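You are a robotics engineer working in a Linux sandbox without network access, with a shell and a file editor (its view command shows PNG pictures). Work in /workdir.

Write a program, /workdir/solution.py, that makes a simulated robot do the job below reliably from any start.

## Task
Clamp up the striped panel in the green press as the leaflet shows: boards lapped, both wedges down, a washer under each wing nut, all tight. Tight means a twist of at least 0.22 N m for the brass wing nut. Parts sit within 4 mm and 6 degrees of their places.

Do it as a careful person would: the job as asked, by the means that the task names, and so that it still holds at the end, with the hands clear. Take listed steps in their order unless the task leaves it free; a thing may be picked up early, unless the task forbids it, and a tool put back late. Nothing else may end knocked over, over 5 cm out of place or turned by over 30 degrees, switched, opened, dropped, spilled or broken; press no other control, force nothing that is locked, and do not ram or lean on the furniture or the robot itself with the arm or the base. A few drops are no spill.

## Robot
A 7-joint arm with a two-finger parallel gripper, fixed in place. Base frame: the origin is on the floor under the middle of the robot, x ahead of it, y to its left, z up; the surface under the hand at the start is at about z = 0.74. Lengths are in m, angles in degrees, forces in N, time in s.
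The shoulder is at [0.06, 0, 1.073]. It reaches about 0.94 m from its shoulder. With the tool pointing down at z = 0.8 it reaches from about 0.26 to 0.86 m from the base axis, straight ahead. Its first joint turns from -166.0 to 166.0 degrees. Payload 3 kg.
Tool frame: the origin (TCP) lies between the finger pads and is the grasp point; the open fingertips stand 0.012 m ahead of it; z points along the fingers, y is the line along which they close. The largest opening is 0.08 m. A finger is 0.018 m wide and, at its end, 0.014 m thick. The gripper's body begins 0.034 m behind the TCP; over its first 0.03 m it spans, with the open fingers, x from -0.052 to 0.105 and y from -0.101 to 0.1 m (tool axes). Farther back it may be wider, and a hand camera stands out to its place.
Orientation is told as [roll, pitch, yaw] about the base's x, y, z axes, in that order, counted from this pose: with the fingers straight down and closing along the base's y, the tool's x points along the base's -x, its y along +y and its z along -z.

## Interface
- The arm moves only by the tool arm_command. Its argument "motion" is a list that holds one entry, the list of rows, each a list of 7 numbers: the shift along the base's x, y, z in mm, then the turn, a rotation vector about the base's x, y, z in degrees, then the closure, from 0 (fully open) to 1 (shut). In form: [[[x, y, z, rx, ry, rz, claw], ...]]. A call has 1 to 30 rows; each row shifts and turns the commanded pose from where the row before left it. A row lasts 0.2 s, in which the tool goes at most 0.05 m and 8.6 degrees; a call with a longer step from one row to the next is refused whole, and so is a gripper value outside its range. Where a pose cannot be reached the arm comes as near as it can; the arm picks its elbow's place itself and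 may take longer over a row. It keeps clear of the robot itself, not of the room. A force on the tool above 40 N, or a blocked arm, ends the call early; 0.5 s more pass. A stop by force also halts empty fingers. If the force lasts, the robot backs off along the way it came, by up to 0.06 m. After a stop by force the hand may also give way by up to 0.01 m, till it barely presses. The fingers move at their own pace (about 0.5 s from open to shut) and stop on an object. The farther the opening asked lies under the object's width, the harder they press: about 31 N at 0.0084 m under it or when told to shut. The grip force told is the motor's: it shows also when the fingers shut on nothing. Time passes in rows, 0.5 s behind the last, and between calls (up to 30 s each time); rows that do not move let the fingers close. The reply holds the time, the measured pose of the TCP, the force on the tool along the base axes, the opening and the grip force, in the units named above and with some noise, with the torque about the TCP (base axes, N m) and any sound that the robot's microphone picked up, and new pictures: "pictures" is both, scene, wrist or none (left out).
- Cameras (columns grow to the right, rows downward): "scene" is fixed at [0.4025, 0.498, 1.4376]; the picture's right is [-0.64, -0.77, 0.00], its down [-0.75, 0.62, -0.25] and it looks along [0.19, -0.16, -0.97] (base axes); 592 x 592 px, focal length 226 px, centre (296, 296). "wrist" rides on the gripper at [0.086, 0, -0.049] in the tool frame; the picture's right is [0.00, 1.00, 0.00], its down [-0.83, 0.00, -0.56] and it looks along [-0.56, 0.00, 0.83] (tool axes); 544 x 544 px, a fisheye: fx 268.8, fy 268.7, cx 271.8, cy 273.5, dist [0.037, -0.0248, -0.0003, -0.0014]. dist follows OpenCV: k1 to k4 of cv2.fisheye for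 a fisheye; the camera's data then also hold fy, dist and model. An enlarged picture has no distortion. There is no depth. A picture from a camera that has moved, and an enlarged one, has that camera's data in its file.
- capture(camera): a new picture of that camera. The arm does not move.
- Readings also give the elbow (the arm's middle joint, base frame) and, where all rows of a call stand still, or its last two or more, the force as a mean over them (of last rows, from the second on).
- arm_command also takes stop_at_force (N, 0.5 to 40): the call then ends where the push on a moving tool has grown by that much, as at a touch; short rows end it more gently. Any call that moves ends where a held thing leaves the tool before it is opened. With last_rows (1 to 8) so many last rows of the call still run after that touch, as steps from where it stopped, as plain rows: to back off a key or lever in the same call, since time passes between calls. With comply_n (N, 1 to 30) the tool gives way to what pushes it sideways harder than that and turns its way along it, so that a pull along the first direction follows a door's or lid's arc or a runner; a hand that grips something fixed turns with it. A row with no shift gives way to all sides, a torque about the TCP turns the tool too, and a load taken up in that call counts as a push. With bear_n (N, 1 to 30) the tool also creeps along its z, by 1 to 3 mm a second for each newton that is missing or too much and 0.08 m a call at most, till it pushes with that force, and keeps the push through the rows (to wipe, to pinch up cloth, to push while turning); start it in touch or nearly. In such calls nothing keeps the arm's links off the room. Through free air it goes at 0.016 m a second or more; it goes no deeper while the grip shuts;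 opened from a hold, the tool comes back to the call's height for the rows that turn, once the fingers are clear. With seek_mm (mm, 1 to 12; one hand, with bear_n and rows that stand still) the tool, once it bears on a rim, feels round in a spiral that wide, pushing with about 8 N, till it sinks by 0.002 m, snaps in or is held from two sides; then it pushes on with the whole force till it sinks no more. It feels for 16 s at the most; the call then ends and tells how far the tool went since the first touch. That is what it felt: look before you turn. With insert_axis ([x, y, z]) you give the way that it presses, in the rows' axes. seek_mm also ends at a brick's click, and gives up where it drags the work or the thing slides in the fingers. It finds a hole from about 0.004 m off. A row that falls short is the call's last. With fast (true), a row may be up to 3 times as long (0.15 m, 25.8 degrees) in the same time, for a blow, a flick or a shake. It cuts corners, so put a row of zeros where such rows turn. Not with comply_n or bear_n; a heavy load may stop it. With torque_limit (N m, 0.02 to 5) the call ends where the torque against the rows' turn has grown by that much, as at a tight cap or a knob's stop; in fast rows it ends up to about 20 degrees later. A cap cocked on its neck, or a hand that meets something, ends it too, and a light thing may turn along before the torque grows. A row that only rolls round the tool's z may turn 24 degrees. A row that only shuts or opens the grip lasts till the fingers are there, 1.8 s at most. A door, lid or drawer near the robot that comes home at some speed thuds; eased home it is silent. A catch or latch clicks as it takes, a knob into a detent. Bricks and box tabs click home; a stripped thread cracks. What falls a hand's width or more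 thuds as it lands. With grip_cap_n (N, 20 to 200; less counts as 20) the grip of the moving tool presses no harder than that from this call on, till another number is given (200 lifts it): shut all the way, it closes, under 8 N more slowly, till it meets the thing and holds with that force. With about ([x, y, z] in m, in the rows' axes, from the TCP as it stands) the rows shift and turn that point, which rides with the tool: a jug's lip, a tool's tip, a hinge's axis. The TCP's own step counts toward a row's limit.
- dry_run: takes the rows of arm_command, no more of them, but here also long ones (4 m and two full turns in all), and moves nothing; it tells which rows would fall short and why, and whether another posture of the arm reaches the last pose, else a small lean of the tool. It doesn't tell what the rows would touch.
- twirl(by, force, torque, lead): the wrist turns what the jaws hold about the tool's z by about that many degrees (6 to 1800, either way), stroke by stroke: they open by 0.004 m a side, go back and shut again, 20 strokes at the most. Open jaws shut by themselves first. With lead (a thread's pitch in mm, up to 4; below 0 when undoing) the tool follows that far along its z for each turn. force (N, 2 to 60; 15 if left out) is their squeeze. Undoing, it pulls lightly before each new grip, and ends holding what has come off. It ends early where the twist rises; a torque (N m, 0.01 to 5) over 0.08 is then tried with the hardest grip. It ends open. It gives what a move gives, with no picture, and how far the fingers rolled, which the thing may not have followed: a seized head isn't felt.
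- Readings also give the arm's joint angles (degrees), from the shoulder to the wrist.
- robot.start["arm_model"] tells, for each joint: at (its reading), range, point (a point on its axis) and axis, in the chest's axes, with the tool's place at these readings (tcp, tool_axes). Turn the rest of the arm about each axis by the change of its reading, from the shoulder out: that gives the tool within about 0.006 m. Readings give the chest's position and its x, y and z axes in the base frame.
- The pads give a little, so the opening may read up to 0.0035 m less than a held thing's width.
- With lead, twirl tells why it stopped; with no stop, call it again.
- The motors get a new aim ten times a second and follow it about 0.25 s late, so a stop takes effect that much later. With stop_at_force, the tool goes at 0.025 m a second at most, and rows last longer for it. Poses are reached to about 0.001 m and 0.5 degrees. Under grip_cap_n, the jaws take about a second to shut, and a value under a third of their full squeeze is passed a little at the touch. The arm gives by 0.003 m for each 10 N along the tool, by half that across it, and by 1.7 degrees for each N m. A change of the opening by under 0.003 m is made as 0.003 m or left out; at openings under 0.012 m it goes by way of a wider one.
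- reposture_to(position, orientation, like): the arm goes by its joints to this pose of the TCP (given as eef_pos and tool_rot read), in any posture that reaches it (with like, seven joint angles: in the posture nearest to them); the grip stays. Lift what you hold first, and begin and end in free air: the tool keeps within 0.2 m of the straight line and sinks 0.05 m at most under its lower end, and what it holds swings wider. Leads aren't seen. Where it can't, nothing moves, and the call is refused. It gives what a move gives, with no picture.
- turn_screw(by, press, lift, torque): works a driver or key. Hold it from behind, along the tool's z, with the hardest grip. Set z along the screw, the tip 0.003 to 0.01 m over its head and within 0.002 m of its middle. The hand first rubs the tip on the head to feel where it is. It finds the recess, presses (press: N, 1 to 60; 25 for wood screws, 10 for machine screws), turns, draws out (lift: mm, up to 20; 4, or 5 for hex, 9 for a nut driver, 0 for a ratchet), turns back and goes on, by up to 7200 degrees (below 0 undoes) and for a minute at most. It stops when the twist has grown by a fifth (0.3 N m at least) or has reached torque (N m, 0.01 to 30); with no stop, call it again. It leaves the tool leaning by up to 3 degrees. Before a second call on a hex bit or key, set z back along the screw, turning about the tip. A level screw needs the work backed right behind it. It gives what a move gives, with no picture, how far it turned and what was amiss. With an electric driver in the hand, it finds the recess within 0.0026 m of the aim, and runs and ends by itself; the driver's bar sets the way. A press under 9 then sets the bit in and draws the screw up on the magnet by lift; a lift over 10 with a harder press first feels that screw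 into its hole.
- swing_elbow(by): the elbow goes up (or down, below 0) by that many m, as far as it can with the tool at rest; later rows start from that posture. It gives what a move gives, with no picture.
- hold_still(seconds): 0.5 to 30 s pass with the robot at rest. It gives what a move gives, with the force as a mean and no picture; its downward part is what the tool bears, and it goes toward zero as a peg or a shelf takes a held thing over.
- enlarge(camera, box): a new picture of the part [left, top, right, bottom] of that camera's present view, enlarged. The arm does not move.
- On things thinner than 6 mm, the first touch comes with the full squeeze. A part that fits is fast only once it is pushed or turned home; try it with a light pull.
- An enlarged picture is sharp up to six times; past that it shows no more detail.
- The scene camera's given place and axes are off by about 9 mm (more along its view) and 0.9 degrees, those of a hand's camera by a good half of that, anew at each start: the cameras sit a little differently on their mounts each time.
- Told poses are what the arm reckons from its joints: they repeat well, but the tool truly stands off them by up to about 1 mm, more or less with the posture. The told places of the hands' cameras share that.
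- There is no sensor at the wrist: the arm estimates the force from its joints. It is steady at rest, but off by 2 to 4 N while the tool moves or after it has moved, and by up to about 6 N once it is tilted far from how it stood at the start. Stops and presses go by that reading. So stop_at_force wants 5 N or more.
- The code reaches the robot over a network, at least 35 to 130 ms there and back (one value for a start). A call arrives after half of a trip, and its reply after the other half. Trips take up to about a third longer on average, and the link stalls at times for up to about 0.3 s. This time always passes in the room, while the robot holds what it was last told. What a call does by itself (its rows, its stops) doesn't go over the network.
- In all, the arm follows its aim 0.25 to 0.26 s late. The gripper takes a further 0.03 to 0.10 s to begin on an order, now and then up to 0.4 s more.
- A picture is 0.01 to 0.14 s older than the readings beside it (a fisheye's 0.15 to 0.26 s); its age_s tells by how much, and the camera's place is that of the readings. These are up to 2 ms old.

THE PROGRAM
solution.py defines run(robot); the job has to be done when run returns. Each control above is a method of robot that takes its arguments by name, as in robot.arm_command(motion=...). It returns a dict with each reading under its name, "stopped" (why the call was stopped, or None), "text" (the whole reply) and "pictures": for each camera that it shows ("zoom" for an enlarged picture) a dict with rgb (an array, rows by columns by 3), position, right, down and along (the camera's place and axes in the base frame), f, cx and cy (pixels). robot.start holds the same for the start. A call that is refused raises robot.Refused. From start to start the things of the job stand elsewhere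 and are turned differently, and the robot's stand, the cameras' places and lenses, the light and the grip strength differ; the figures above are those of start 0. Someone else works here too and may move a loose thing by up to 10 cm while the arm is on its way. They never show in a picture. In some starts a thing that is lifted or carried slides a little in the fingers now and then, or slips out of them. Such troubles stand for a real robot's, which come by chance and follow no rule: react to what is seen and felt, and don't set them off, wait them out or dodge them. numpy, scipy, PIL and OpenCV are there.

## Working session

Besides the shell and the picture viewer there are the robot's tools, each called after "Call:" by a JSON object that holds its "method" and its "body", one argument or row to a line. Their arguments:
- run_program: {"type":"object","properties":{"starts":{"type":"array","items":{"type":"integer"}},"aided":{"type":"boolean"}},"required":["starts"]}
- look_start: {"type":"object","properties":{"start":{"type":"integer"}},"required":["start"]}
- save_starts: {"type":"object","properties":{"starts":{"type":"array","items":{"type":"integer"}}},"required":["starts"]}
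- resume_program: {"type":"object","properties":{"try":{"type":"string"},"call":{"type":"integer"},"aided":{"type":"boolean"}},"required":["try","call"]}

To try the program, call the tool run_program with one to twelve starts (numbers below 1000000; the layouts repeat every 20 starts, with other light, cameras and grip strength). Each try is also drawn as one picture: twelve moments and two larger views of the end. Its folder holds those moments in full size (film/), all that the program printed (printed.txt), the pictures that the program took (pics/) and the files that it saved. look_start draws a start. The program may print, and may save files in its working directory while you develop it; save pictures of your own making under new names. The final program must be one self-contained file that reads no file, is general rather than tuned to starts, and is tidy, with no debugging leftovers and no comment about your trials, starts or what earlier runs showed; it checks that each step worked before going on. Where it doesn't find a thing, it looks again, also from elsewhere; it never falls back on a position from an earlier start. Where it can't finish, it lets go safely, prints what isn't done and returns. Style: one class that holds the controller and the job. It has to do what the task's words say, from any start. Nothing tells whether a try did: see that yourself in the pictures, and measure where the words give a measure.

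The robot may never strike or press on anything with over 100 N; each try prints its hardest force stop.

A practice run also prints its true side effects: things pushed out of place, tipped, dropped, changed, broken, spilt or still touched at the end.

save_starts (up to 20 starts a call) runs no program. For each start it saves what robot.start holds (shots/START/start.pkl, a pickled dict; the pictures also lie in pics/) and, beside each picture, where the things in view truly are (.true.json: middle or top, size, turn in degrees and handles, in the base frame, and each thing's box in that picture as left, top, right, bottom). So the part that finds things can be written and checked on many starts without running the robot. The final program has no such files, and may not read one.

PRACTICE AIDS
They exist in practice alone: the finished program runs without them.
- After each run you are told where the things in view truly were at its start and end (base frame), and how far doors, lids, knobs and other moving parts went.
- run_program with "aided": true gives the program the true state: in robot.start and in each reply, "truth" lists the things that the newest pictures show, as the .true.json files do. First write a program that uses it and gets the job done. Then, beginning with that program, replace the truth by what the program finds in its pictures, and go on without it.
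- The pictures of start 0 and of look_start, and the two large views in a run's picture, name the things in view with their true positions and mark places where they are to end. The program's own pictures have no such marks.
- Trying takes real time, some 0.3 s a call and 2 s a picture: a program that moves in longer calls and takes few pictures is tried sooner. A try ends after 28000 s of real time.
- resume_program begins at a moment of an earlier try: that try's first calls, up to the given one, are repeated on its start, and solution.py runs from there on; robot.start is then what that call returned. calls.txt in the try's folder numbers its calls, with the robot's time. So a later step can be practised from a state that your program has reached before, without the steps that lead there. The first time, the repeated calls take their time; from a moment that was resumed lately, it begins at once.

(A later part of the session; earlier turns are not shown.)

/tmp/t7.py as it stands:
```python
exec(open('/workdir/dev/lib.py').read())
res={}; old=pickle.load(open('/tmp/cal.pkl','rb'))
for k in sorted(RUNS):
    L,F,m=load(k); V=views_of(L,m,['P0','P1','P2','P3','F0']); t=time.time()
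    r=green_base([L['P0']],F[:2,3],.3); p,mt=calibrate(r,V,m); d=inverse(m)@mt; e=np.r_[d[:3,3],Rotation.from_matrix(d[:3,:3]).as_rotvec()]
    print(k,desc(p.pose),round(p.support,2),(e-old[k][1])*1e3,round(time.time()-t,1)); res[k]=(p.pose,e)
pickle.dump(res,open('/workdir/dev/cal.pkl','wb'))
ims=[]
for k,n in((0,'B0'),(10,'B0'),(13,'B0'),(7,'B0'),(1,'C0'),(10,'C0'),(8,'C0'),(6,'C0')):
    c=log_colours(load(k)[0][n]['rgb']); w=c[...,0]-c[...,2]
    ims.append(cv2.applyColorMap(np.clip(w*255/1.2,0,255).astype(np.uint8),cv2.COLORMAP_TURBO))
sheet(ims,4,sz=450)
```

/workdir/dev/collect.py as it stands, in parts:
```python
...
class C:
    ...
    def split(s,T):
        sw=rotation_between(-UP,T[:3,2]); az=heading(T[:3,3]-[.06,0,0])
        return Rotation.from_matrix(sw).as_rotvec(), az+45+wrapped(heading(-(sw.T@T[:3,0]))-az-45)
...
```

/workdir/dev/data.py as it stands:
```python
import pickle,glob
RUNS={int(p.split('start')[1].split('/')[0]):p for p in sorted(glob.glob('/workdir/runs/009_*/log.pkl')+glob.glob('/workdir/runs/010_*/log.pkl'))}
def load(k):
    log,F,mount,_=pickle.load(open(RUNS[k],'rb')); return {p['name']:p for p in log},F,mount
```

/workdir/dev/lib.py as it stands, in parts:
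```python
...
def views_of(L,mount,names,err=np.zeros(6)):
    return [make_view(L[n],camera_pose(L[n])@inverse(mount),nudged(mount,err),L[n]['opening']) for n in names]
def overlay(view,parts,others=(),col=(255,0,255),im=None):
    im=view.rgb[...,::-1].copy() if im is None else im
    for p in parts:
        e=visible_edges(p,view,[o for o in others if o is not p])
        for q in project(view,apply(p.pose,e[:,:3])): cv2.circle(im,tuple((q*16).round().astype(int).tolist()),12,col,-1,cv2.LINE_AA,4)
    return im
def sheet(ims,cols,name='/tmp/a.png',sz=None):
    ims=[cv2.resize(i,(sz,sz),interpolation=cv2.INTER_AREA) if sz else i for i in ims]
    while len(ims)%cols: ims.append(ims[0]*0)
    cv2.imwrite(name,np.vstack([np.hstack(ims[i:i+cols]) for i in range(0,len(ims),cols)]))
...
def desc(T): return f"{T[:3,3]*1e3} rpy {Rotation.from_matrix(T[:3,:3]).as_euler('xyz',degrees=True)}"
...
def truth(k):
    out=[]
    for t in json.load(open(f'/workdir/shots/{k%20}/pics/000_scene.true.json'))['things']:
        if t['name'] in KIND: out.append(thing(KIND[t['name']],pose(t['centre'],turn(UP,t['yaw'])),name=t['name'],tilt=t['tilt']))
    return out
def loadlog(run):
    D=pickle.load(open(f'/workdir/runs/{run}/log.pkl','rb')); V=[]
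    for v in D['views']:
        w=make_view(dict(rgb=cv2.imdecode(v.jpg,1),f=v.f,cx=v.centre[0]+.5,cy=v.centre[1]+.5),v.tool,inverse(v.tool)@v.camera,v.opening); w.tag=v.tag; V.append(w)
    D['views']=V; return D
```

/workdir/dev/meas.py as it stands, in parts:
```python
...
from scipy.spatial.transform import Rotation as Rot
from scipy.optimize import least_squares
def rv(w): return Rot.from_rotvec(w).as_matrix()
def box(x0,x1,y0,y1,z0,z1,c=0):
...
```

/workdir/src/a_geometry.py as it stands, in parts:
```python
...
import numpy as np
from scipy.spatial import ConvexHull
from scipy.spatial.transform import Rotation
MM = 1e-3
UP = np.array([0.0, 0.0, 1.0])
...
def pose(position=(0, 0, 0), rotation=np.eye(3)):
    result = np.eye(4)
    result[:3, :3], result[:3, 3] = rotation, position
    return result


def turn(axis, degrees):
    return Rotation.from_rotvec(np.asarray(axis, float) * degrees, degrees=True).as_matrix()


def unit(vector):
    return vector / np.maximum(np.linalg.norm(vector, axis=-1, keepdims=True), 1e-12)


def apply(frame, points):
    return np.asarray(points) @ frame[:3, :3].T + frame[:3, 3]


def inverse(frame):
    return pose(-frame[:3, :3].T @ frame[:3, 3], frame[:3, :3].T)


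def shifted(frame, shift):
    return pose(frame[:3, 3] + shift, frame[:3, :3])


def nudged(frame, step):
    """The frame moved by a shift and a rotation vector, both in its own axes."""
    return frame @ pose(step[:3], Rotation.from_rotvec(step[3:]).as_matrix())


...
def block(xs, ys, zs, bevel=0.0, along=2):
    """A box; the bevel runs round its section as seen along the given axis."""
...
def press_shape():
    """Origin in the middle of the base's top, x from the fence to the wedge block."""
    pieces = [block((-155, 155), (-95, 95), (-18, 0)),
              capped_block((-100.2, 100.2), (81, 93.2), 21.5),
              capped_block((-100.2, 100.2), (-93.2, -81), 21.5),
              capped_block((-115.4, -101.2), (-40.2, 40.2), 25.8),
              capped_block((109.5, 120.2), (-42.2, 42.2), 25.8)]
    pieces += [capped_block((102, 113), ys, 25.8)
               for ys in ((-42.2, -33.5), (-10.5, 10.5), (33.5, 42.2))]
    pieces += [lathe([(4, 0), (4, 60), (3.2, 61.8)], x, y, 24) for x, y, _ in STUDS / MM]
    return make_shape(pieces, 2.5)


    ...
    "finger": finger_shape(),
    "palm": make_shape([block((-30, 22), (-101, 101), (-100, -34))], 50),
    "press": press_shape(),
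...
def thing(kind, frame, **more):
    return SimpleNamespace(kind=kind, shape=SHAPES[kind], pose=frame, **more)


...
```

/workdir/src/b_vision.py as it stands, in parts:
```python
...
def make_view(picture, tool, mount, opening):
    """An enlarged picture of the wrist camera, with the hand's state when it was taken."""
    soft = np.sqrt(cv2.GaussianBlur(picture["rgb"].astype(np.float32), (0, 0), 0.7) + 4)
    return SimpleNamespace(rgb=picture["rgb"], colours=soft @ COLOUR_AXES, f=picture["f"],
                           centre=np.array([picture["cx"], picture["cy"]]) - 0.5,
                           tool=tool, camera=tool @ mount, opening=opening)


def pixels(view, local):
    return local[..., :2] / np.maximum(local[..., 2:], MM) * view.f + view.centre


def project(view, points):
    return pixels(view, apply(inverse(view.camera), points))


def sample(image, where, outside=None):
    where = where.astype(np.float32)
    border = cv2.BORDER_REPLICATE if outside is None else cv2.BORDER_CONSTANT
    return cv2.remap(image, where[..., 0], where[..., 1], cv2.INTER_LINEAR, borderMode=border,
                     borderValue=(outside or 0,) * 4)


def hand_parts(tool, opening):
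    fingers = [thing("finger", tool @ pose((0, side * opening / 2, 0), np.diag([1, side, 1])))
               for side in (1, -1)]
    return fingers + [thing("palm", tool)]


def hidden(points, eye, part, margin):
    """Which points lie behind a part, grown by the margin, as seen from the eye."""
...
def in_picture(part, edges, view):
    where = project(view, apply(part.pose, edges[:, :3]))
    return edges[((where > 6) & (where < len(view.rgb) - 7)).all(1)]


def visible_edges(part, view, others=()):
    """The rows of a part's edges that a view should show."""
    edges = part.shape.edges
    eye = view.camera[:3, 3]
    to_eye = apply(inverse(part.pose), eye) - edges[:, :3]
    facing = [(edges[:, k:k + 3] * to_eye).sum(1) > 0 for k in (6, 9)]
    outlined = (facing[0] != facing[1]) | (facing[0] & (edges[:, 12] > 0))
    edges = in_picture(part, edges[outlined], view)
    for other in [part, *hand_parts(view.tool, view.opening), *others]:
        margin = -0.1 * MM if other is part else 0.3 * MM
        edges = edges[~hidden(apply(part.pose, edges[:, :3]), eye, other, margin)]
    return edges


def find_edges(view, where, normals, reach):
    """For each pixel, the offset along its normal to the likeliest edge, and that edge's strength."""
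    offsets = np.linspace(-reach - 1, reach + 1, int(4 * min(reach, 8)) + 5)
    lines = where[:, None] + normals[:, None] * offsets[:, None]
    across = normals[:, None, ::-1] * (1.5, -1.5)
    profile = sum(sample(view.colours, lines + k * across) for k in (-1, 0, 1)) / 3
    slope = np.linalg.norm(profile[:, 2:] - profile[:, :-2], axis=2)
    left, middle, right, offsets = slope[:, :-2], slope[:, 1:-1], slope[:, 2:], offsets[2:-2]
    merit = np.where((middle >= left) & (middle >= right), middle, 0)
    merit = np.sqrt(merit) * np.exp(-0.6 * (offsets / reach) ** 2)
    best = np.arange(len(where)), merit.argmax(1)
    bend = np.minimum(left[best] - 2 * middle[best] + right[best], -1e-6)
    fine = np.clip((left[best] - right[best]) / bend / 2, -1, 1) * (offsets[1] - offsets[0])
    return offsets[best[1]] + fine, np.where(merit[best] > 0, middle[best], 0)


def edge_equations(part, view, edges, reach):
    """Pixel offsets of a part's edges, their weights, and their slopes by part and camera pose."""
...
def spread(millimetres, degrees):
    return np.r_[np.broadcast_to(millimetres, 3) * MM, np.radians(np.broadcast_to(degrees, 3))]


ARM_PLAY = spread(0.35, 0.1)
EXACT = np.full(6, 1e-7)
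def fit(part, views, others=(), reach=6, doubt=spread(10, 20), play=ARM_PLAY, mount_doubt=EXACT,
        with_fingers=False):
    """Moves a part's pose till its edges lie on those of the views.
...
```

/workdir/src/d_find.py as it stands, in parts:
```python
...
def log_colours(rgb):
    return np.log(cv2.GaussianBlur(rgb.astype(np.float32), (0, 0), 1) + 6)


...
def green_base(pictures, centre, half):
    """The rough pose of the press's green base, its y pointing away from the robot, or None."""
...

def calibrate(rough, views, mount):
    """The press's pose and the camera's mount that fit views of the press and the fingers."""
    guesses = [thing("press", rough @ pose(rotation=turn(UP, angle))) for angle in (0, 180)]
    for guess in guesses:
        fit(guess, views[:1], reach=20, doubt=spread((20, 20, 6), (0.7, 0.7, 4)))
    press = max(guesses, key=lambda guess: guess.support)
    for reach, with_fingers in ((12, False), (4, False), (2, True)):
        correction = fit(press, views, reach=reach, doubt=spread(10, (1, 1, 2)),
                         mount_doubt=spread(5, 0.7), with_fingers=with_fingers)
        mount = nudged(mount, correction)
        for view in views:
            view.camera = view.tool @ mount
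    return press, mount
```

View /tmp/a.png

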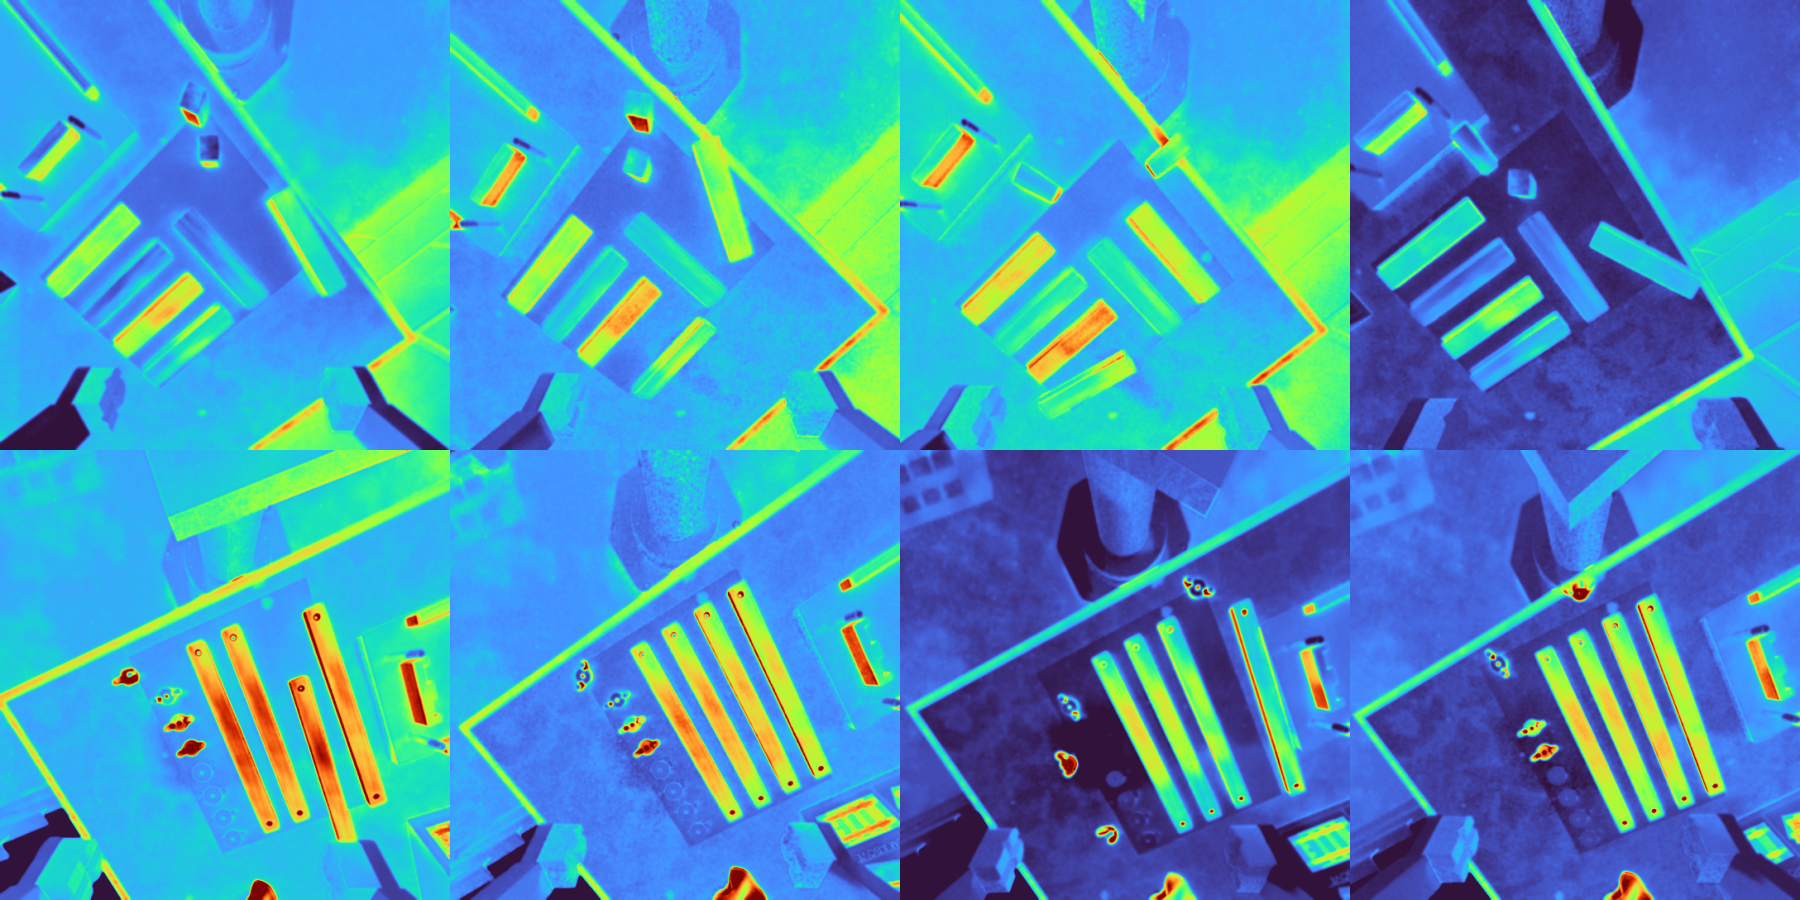

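```bash
cd /workdir && python3 - <<'E'
s=open('/workdir/src/d_find.py').read()
a=s.index("    for reach, with_fingers in"); b=s.index("        mount = nudged(mount, correction)")
s=s[:a]+'''    for reach, play in ((16, 6), (10, 3), (4, 1), (2, 1)):
        correction = fit(press, views, reach=reach, doubt=spread(10, (1, 1, 2)), play=play * ARM_PLAY,
                         mount_doubt=spread(5, 0.7), with_fingers=reach == 2)
'''+s[b:]
open('/workdir/src/d_find.py','w').write(s)
E
sed -i '/^ims=\[\]/,$d' /tmp/t7.py; python3 /tmp/t7.py | cut -c1-130
cat > /tmp/t8.py <<'E'
exec(open('/workdir/dev/lib.py').read())
res=pickle.load(open('/workdir/dev/cal.pkl','rb')); im=np.full((700,1000,3),255,np.uint8); rng=np.random.default_rng(0)
cols={'walnut':(0,0,255),'pale':(0,180,255),'beech':(255,0,255),'oak':(0,160,0),'thick':(255,200,0),'bg':(90,90,90)}
for k in RUNS:
    L,F,m=load(k); T=[t for t in truth(k) if t.tilt<3]
    for v in views_of(L,m,['B0','B1','B2','C0','C1','C2'],res[k][1]):
        c=log_colours(v.rgb); g=np.dstack([c.mean(2),c[...,0]-c[...,2]])
        side=np.sign(apply(inverse(F),v.camera[:3,3])[0]); P=apply(F,np.c_[side*rng.uniform(.2,.58,2000),rng.uniform(-.17,.12,2000),np.full(2000,-.012)])
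        def look(P):
            P=P[~np.any([hidden(P,v.camera[:3,3],h,.004) for h in hand_parts(v.tool,.08)],0)]; u=project(v,P); u=u[((u>3)&(u<540)).all(1)]
            return sample(g,u[None])[0] if len(u) else np.zeros((0,2))
        allp=look(P); med=np.percentile(allp,[35],axis=0)[0]
        free=~np.any([hidden(P,v.camera[:3,3],t,.005) for t in truth(k)],0)
        pts=[('bg',look(P[free][:60]))]
        for t in T:
            h=t.shape.points.max(0); q=rng.uniform(-.6,.6,(10,3))*h; q[:,2]=h[2]
            if t.kind=='washer': q[:,:2]=unit(q[:,:2])*.008
            pts.append((t.name.split()[0],look(apply(t.pose,q))))
        for n,x in pts:
            for a,b in x-med: cv2.circle(im,(int(400+a*300),int(600-b*600)),1,cols[n],-1)
for a in(-1,-.5,0,.5,1,1.5): cv2.line(im,(int(400+a*300),0),(int(400+a*300),700),(0,0,0),1)
for b in(0,.2,.4,.6,.8): cv2.line(im,(0,int(600-b*600)),(1000,int(600-b*600)),(0,0,0),1)
cv2.imwrite('/tmp/a.png',im)
E
python3 /tmp/t8.py
```

```text
0 [509.46 243.59 759.3 ] rpy [ -0.07   0.01 -83.16] 0.85 [ 0.11 -0.8   0.78 -0.74  0.13  0.62] 2.4
1 [448.86 221.45 759.39] rpy [ -0.07   0.01 -85.2 ] 0.87 [-0.07  0.13  0.45  0.26  0.58  0.57] 2.6
2 [467.13  97.07 761.52] rpy [  0.03  -0.06 -86.33] 0.83 [ 0.02  0.77 -0.74  0.85  0.11 -1.33] 2.8
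3 [477.57 117.44 761.45] rpy [ -0.12  -0.08 -84.09] 0.87 [ 0.06  0.53 -0.56  0.49  0.32 -2.44] 2.8
4 [422.35 179.77 761.5 ] rpy [ -0.04   0.03 -86.64] 0.88 [-0.24  0.35 -0.68  0.51  0.87 -0.94] 2.3
5 [482.03 218.67 760.97] rpy [ -0.06  -0.   -91.56] 0.88 [ -0.55  -4.48   2.1  -13.31   0.06  -1.73] 2.4
6 [485.36  75.83 761.49] rpy [ -0.05   0.   -97.19] 0.87 [-0.08  0.65 -0.78  0.42  0.53 -1.26] 2.5
7 [407.39 252.47 760.73] rpy [ -0.05  -0.04 -77.43] 0.87 [ 0.29  0.14  0.   -0.2   0.35 -0.09] 2.4
8 [214.41 506.86 762.23] rpy [  0.06  -0.01 -37.74] 0.82 [-0.12  0.56 -1.19  0.56  0.66 -1.13] 2.5
9 [489.37 235.67 761.42] rpy [ -0.1   -0.08 -77.53] 0.88 [ 0.12  0.71 -0.65  0.66  0.19 -0.98] 2.5
10 [329.96 428.51 759.56] rpy [  0.05   0.07 -44.08] 0.86 [-0.33 -0.4   0.56 -0.29  1.09  0.24] 2.5
12 [482.54 387.08 757.66] rpy [ -0.13   0.12 -56.92] 0.73 [ -0.44 -12.8    7.1  -16.36  20.5  -21.18] 2.4
13 [472.58  78.72 759.85] rpy [  0.02   0.   -89.53] 0.86 [-0.01 -0.29  0.48  0.14  0.37 -0.37] 2.3
15 [282.45 442.21 761.65] rpy [ -0.14  -0.06 -52.21] 0.83 [ 0.39  0.71 -0.46  1.07  0.09 -0.32] 2.3
16 [414.44 264.61 759.07] rpy [  0.03  -0.05 -80.83] 0.89 [-0.33 -0.12 -0.2  -0.02  1.25 -0.18] 2.3
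17 [ 422.08 -193.45  761.71] rpy [  -0.1    -0.13 -135.56] 0.87 [-0.13  0.32 -0.53  0.42  0.92 -1.19] 2.2
```

View /tmp/a.png

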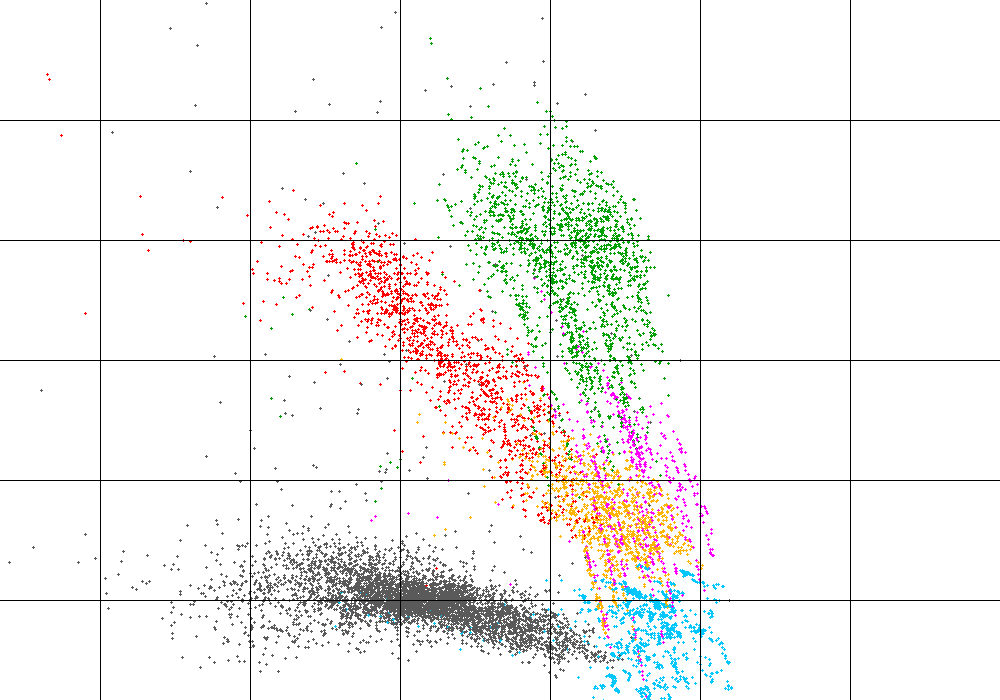

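```bash
cd /workdir && cat > /tmp/t6.py <<'E'
exec(open('/workdir/dev/lib.py').read())
D=loadlog('013_start12'); V=D['views'][:4]+D['views'][-1:]
p,mt=calibrate(D['press'],V,D['told']); print(desc(p.pose),p.support,desc(inverse(D['told'])@mt))
for v in V:
    q=thing('press',p.pose); fit(q,[v],reach=3,play=EXACT); print(desc(inverse(p.pose)@q.pose),round(q.support,2))
sheet([overlay(v,[p]) for v in V],3)
E
python3 /tmp/t6.py
```

```text
[481.34 387.27 759.23] rpy [  0.26  -0.17 -56.76] 0.7544486606249418 [ 4.11 -4.43  2.31] rpy [ 0.07 -0.53 -0.29]
[ 0.02 -0.1  -0.25] rpy [-0.07  0.07  0.06] 0.83
[0.29 0.55 0.78] rpy [-0.03 -0.    0.  ] 0.88
[-0.43  0.26 -0.11] rpy [0.02 0.01 0.01] 0.88
[ 1.21 -0.01 -1.25] rpy [ 0.03 -0.16 -0.02] 0.36
[-0.43 -0.2   0.71] rpy [0.17 0.02 0.02] 0.82
```

View /tmp/a.png

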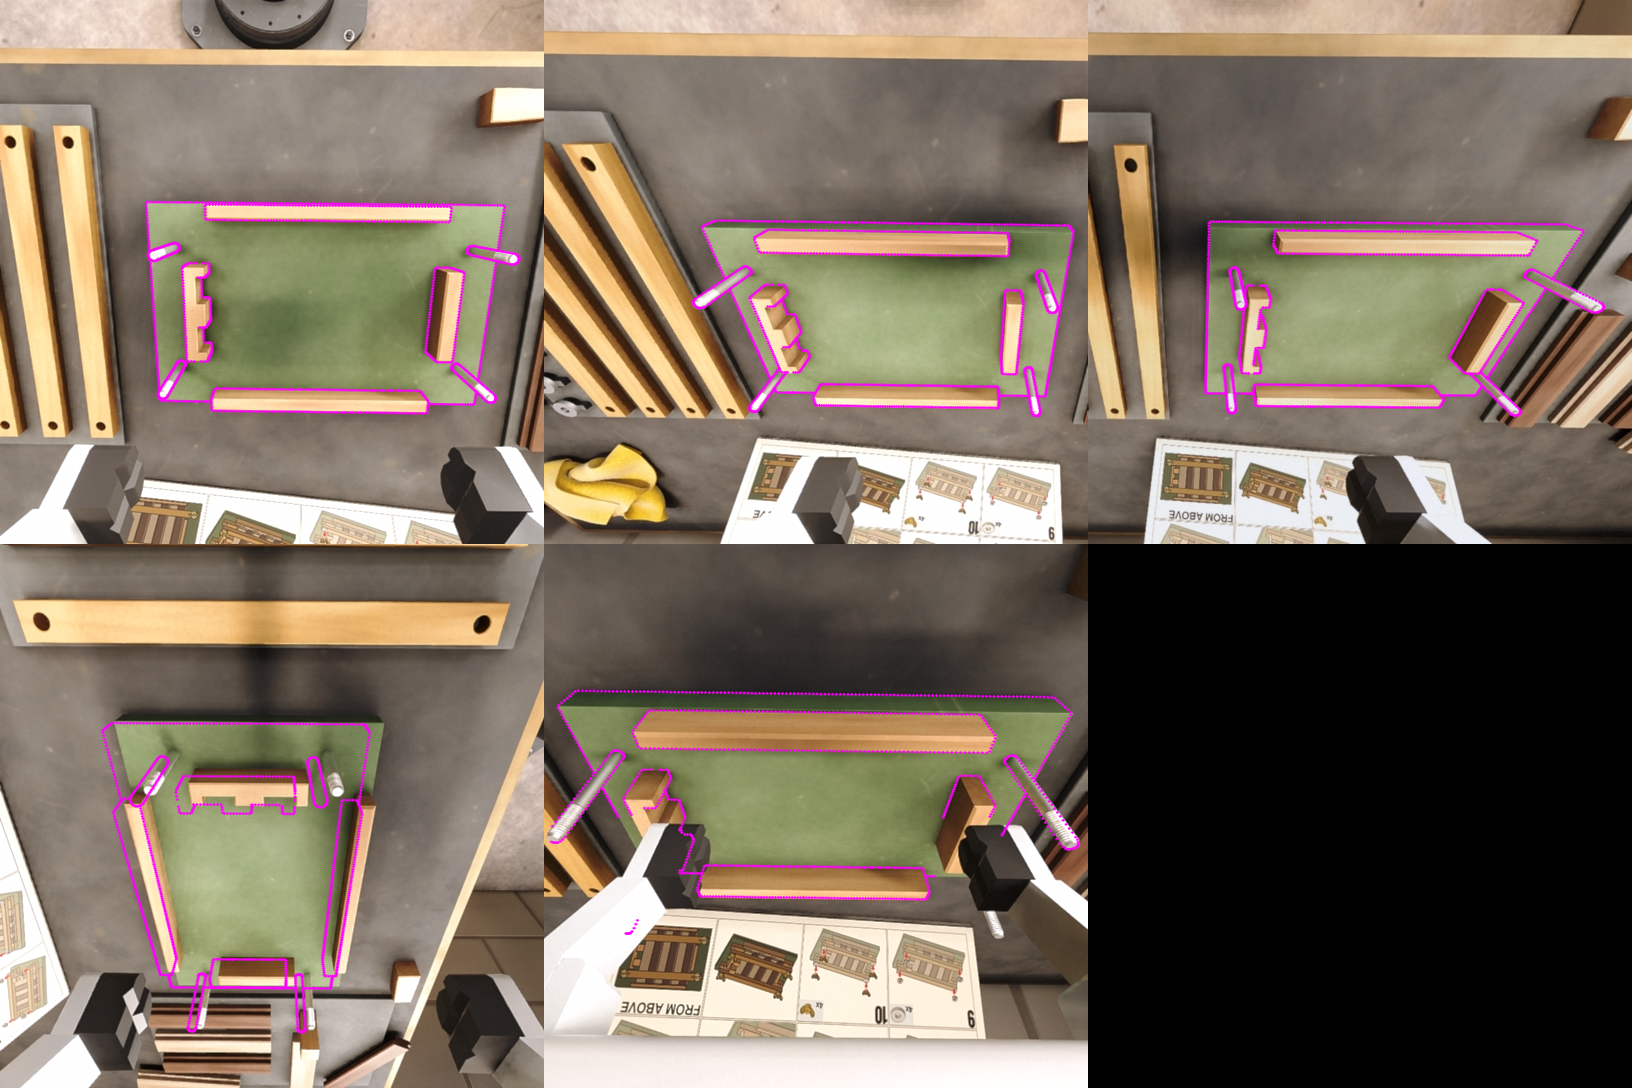

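```bash
cd /workdir && python3 - <<'E'
s=open('/workdir/src/b_vision.py').read()
a=s.index('def visible_edges('); b=s.index('def find_edges(')
s=s[:a]+'''def outline_edges(part, view):
    """The rows of a part's edges that are outlines or creases from where the camera is."""
    edges = part.shape.edges
    to_eye = apply(inverse(part.pose), view.camera[:3, 3]) - edges[:, :3]
    first, second = ((edges[:, k:k + 3] * to_eye).sum(1) > 0 for k in (6, 9))
    return edges[(first != second) | (first & (edges[:, 12] > 0))]


def visible_edges(part, view, others=()):
    """The outlines and creases that neither the part itself, the hand nor the others hide."""
    edges = in_picture(part, outline_edges(part, view), view)
    for other in [part, *hand_parts(view.tool, view.opening), *others]:
        margin = -0.1 * MM if other is part else 0.3 * MM
        edges = edges[~hidden(apply(part.pose, edges[:, :3]), view.camera[:3, 3], other, margin)]
    return edges


def silhouette(view, parts):
    mask = np.zeros(view.rgb.shape[:2], np.uint8)
    for part in parts:
        for corners in part.shape.corners:
            where = np.clip(project(view, apply(part.pose, corners)), -9000, 9000)
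            cv2.fillConvexPoly(mask, cv2.convexHull(where.round().astype(np.int32)), 1)
    return mask


'''+s[b:]
s+='''

def edge_field(view, blur):
    """Per pixel, the doubled direction of its edge, and the outward slope of the foreground."""
    across, down = (cv2.Sobel(view.colours, -1, *order) / 8 for order in ((1, 0), (0, 1)))
    power = (across ** 2 + down ** 2).sum(2)
    channels = [(across ** 2 - down ** 2).sum(2) / (power + 0.1) / 3,
                2 * (across * down).sum(2) / (power + 0.1) / 3]
    channels += [-cv2.Sobel(view.foreground, -1, *order) / 8 for order in ((1, 0), (0, 1))]
    return cv2.GaussianBlur(np.dstack(channels), (0, 0), blur)


def search(guesses, views, shifts, step, others=None):
    """Shifts each guess to where its outline best meets the views' edges; best guesses first.

    The shifts lie about step (mm) apart. What hides the edges is only heeded if others is given.
    """
    scales = [view.f / np.linalg.norm(view.camera[:3, 3] - guesses[0].pose[:3, 3]) for view in views]
    fields = [edge_field(view, max(1.0, 0.6 * step * MM * scale)) for view, scale in zip(views, scales)]
    for guess in guesses:
        scores = np.zeros(len(shifts))
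        for view, field in zip(views, fields):
            edges = outline_edges(guess, view) if others is None else visible_edges(guess, view, others)
            thinning = 1 + len(edges) // 120
            edges = edges[::thinning]
            if len(edges) == 0:
                continue
            relative = inverse(view.camera) @ guess.pose
            local = apply(relative, edges[:, :3])
            along, outward = (pixels(view, apply(relative, edges[:, :3] + way * MM)) - pixels(view, local)
                              for way in (edges[:, 3:6], edges[:, 6:9] + edges[:, 9:12]))
            nx, ny = (unit(along)[:, ::-1] * (-1, 1)).T
            side = np.sign(nx * outward[:, 0] + ny * outward[:, 1]) * (edges[:, 12] == 0)
            wanted = np.c_[nx * nx - ny * ny, 2 * nx * ny, nx * side, ny * side]
            wanted *= np.linalg.norm(along, axis=1, keepdims=True) * thinning
            where = pixels(view, (shifts @ view.camera[:3, :3])[:, None].astype(np.float32)
                           + local.astype(np.float32))
            scores += sample(field, where, 0).reshape(len(shifts), -1) @ wanted.ravel()
        guess.pose, guess.score = shifted(guess.pose, shifts[scores.argmax()]), scores.max()
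    return sorted(guesses, key=lambda guess: -guess.score)


def lattice(reaches, step):
    """Shifts on a grid of step mm, out to the reaches (mm) along x, y and z."""
    ticks = [np.arange(-(reach // step), reach // step + 1) * step for reach in reaches]
    return np.stack(np.meshgrid(*ticks), -1).reshape(-1, 3) * MM
'''
s=s.replace("tool=tool, camera=tool @ mount, opening=opening)","foreground=np.zeros(soft.shape[:2], np.float32),\n                           tool=tool, camera=tool @ mount, opening=opening)")
open('/workdir/src/b_vision.py','w').write(s)
s=open('/workdir/src/d_find.py').read()
a=s.index('def calibrate(')
s=s[:a]+'''def press_in(view, rough):
    """The press as one view shows it, whichever way round it stands."""
    guesses = [thing("press", rough @ pose(rotation=turn(UP, angle + flip)))
               for angle in (-2, 0, 2) for flip in (0, 180)]
    press = search(guesses, [view], lattice((24, 24, 0), 3), 3, others=())[0]
    fit(press, [view], reach=6, doubt=spread(8, (1, 1, 2)))
    return press


def calibrate(rough, views, mount):
    """The press and the camera's mount that fit views of the press and the fingers."""
    seen = [press_in(view, rough) for view in views]
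    press = max(seen, key=lambda one: one.support)
    pairs = [(view.tool, inverse(view.camera) @ one.pose) for view, one in zip(views, seen)]

    def misfit(steps):
        corners = press.shape.corners[0]
        target = apply(nudged(press.pose, steps[:6]), corners)
        gaps = [apply(tool @ nudged(mount, steps[6:]) @ relative, corners) - target
                for tool, relative in pairs]
        return np.r_[np.ravel(gaps), 0.2 * steps[6:9]] / MM

    steps = least_squares(misfit, np.zeros(12), x_scale=MM, loss="soft_l1").x
    press.pose, mount = nudged(press.pose, steps[:6]), nudged(mount, steps[6:])
    for reach, with_fingers in ((3, False), (2, True)):
        for view in views:
            view.camera = view.tool @ mount
        mount = nudged(mount, fit(press, views, reach=reach, doubt=spread(5, 1),
                                  mount_doubt=spread(5, 0.7), with_fingers=with_fingers))
    return press, mount
'''
open('/workdir/src/d_find.py','w').write(s)
s=open('/workdir/src/a_geometry.py').read()
s=s.replace("from scipy.spatial import","from scipy.optimize import least_squares\nfrom scipy.spatial import",1)
s=s.replace("block((-155, 155), (-95, 95), (-18, 0))","block((-155, 155), (-95, 95), (-20, 0))")
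s=s.replace("block((-30, 22), (-101, 101), (-100, -34))","block((-30, 22), (-101, 101), (-70, -34))")
open('/workdir/src/a_geometry.py','w').write(s)
E
cat >> /tmp/t7.py <<'E'
ims=[]
for k in(11,14,18,19,5,12):
    D=loadlog(f'013_start{k}'); V=D['views'][:4]+D['views'][-1:]; p,mt=calibrate(D['press'],V,D['told']); print(k,desc(p.pose),round(p.support,2))
    v=V[-1]; im=overlay(v,[p]); im[cv2.morphologyEx(silhouette(v,hand_parts(v.tool,.08)),cv2.MORPH_GRADIENT,np.ones((2,2),np.uint8))>0]=(0,0,255); ims.append(im)
sheet(ims[3:],3)
E
python3 /tmp/t7.py | cut -c1-130
```

```text
0 [502.74 249.25 734.07] rpy [  1.44   0.54 -64.03] 0.28 [ -51.83   -7.87   29.21  -14.14  168.79 -292.04] 2.1
1 [448.92 221.41 759.32] rpy [ -0.07  -0.01 -85.21] 0.84 [-0.05  0.15  0.45  0.44  0.39  0.67] 2.0
2 [467.21  97.08 761.57] rpy [  0.03  -0.07 -86.35] 0.8 [ 0.04  0.85 -0.84  1.03  0.01 -1.16] 2.0
3 [477.61 117.44 761.53] rpy [ -0.12  -0.08 -84.1 ] 0.85 [ 0.07  0.61 -0.68  0.68  0.25 -2.33] 2.1
4 [422.4  179.74 761.45] rpy [ -0.03   0.02 -86.64] 0.86 [-0.22  0.36 -0.69  0.66  0.72 -0.99] 2.1
5 [482.05 218.7  760.91] rpy [ -0.07  -0.   -91.57] 0.85 [ -0.55  -4.45   2.07 -13.06   0.09  -1.72] 2.0
6 [485.41  75.81 761.38] rpy [ -0.04  -0.   -97.19] 0.85 [-0.08  0.62 -0.72  0.53  0.45 -1.23] 2.0
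7 [407.44 252.44 760.66] rpy [ -0.04  -0.05 -77.43] 0.85 [ 0.28  0.15  0.01 -0.01  0.24 -0.3 ] 2.0
8 [214.48 506.92 762.17] rpy [  0.08  -0.01 -37.74] 0.8 [-0.1   0.56 -1.19  0.63  0.52 -1.14] 2.1
9 [489.4  235.64 761.4 ] rpy [ -0.1   -0.09 -77.56] 0.85 [ 0.17  0.74 -0.69  0.9  -0.04 -0.65] 2.1
10 [329.98 428.55 759.5 ] rpy [  0.06   0.07 -44.09] 0.84 [-0.33 -0.39  0.55 -0.17  1.07  0.3 ] 2.1
12 [484.49 379.66 761.53] rpy [ -0.04   0.   -56.75] 0.83 [ -7.68 -13.31   2.5  -17.19  20.38 -24.93] 2.0
13 [472.62  78.66 761.06] rpy [  0.01  -0.02 -89.5 ] 0.83 [-0.05  0.48 -0.62  0.68  0.34 -1.15] 2.3
15 [282.52 442.22 761.63] rpy [ -0.13  -0.07 -52.2 ] 0.82 [ 0.38  0.74 -0.5   1.19  0.   -0.54] 2.2
16 [414.48 264.6  759.01] rpy [  0.04  -0.05 -80.83] 0.87 [-0.32 -0.1  -0.21  0.16  1.18 -0.15] 2.1
17 [ 422.07 -193.51  762.7 ] rpy [  -0.11   -0.14 -135.55] 0.85 [-0.11  0.97 -1.46  0.94  0.75 -1.27] 2.1
11 [433.88 280.72 759.41] rpy [  0.03  -0.11 -81.33] 0.79
14 [463.23 199.52 761.61] rpy [ -0.04   0.02 -81.61] 0.8
18 [337.62 416.1  754.49] rpy [ -1.08  -1.06 -56.1 ] 0.44
19 [418.99 165.93 759.27] rpy [ -0.12   0.02 -83.79] 0.85
5 [482.14 218.77 761.17] rpy [ -0.01  -0.02 -91.44] 0.85
12 [484.42 379.84 759.75] rpy [  0.02   0.06 -56.79] 0.82
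```

View /tmp/a.png

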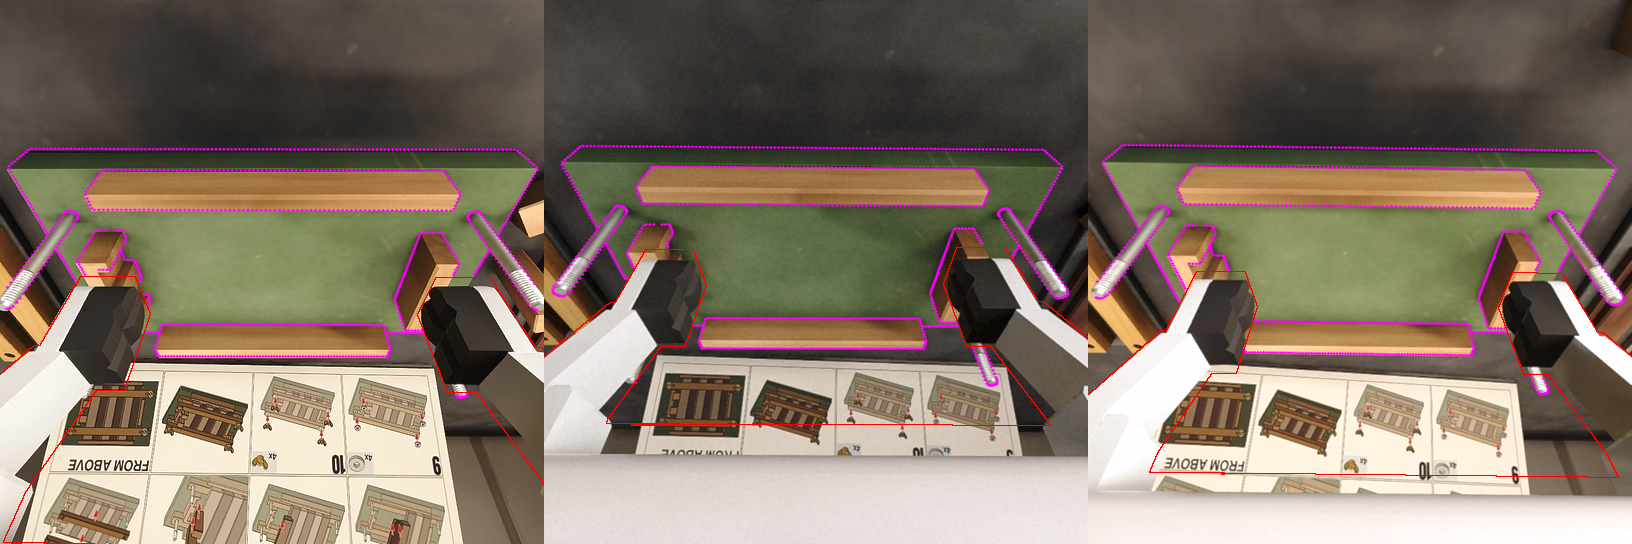

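```bash
cd /workdir && python3 - <<'E'
s=open('/workdir/src/d_find.py').read()
a=s.index('def press_in('); b=s.index("    pairs = [")
s=s[:a]+'''def press_in(view, rough):
    guesses = [thing("press", rough @ pose(rotation=turn(UP, angle))) for angle in (-2, 0, 2)]
    press = search(guesses, [view], lattice((24, 24, 0), 3), 3, others=())[0]
    fit(press, [view], reach=6, doubt=spread(8, (1, 1, 2)))
    return press


def best_supported(parts):
    return max(parts, key=lambda part: part.support)


def calibrate(rough, views, mount):
    """The press and the camera's mount that fit views of the press and the fingers."""
    press = best_supported(press_in(views[0], rough @ pose(rotation=turn(UP, angle)))
                           for angle in (0, 180))
    seen = [press_in(view, press.pose) for view in views]
'''+s[b:]
s=s.replace("for view, one in zip(views, seen)]","for view, one in zip(views, seen)\n             if one.support > 0.8 * press.support]")
open('/workdir/src/d_find.py','w').write(s)
s=open('/workdir/src/a_geometry.py').read()
s=s.replace("block((-30, 22), (-101, 101), (-70, -34))","block((-30, 20), (-101, 101), (-70, -34))")
open('/workdir/src/a_geometry.py','w').write(s)
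E
cat > /tmp/t7.py <<'E'
exec(open('/workdir/dev/lib.py').read())
res={}
def rep(k,V,p,mt):
    v=V[-1]; v.camera=v.tool@mt; o=[]
    for f in hand_parts(v.tool,v.opening)[:2]:
        off,w,_,_=edge_equations(f,v,f.shape.marks,6); o+=[np.median(off[a:b]) for a,b in((0,24),(34,46),(46,86),(86,126))]
    print(k,round(p.pose[2,3]*1e3,1),round(p.support,2),np.array(o),v.opening)
for k in sorted(RUNS):
    L,F,m=load(k); V=views_of(L,m,['P0','P1','P2','P3','F0'])
    r=green_base([L['P0']],F[:2,3],.3); p,mt=calibrate(r,V,m); d=inverse(m)@mt; e=np.r_[d[:3,3],Rotation.from_matrix(d[:3,:3]).as_rotvec()]
    res[k]=(p.pose,e); rep(k,V,p,mt)
pickle.dump(res,open('/workdir/dev/cal.pkl','wb'))
for k in(11,14,18,19,5,12):
    D=loadlog(f'013_start{k}'); V=D['views'][:4]+D['views'][-1:]; p,mt=calibrate(D['press'],V,D['told']); rep(k,V,p,mt)
E
python3 /tmp/t7.py
```

```text
0 759.3 0.82 [-0.14 -0.22 -0.32  0.32 -0.82  0.52  0.46 -0.45] 0.08
1 759.3 0.84 [ 0.08 -0.23 -0.02  0.06 -0.3   0.95  0.3  -0.4 ] 0.0799
2 761.6 0.8 [ 5.61  5.41 -0.16  0.1   0.26 -5.52  0.33 -0.74] 0.08
3 761.5 0.85 [ 5.73  4.82 -0.15  0.2   0.45 -6.04  0.36 -0.17] 0.08
4 761.4 0.86 [ 3.18  5.48 -0.01 -0.03 -0.06 -5.77  0.24 -0.27] 0.08
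5 760.9 0.85 [ 4.43  4.82 -0.15  0.06 -5.41 -4.25  0.41 -0.52] 0.08
6 761.3 0.85 [ 5.48  4.82 -0.09  0.06  0.71 -5.09  0.27 -0.15] 0.08
7 760.7 0.85 [ 4.34  4.11 -0.04 -0.17 -5.13 -4.92  0.22 -0.22] 0.08
8 762.2 0.8 [ 5.58  5.22 -0.22  0.22  1.99 -5.64  0.43 -0.32] 0.0801
9 761.4 0.85 [ 5.83  5.25 -0.08 -0.01  2.52 -5.72  0.23 -0.2 ] 0.08
10 759.5 0.84 [ 0.07 -0.4   0.01  0.06 -0.41  0.48  0.27  0.02] 0.08
12 759.8 0.83 [ 0.12 -1.04 -0.28  0.17  0.02  0.51  0.49 -0.21] 0.0801
13 761.0 0.83 [ 3.54  3.25 -0.01 -0.06 -3.99 -3.01  0.18 -0.46] 0.0799
15 761.6 0.82 [ 6.03  5.09 -0.32  0.37  1.2   2.84  0.27 -0.43] 0.0801
16 759.0 0.87 [-0.02 -0.28  0.12  0.05 -0.28  0.48  0.24 -0.11] 0.08
17 762.9 0.85 [-0.45 -0.66  0.03 -0.01  0.7  -1.89  0.27 -0.38] 0.08
11 759.3 0.79 [ 0.1  -0.02  0.05  0.21 -1.85 -0.95  0.07 -0.73] 0.0798
14 761.6 0.8 [ 4.05  4.06 -0.28  0.38 -5.56 -3.69  0.57 -0.61] 0.0801
18 761.1 0.84 [ 4.99  4.   -0.07  0.23 -5.13 -3.82  0.14 -0.71] 0.0798
19 759.3 0.85 [ 0.09 -0.37  0.04 -0.25 -0.61  0.2   0.16 -0.19] 0.0801
5 761.2 0.85 [ 3.93  5.4  -0.12  0.09  0.46  0.69  0.29 -0.38] 0.0798
12 761.7 0.82 [ 5.63  5.21 -0.17  0.24  1.08 -5.42  0.36 -0.18] 0.0801
```

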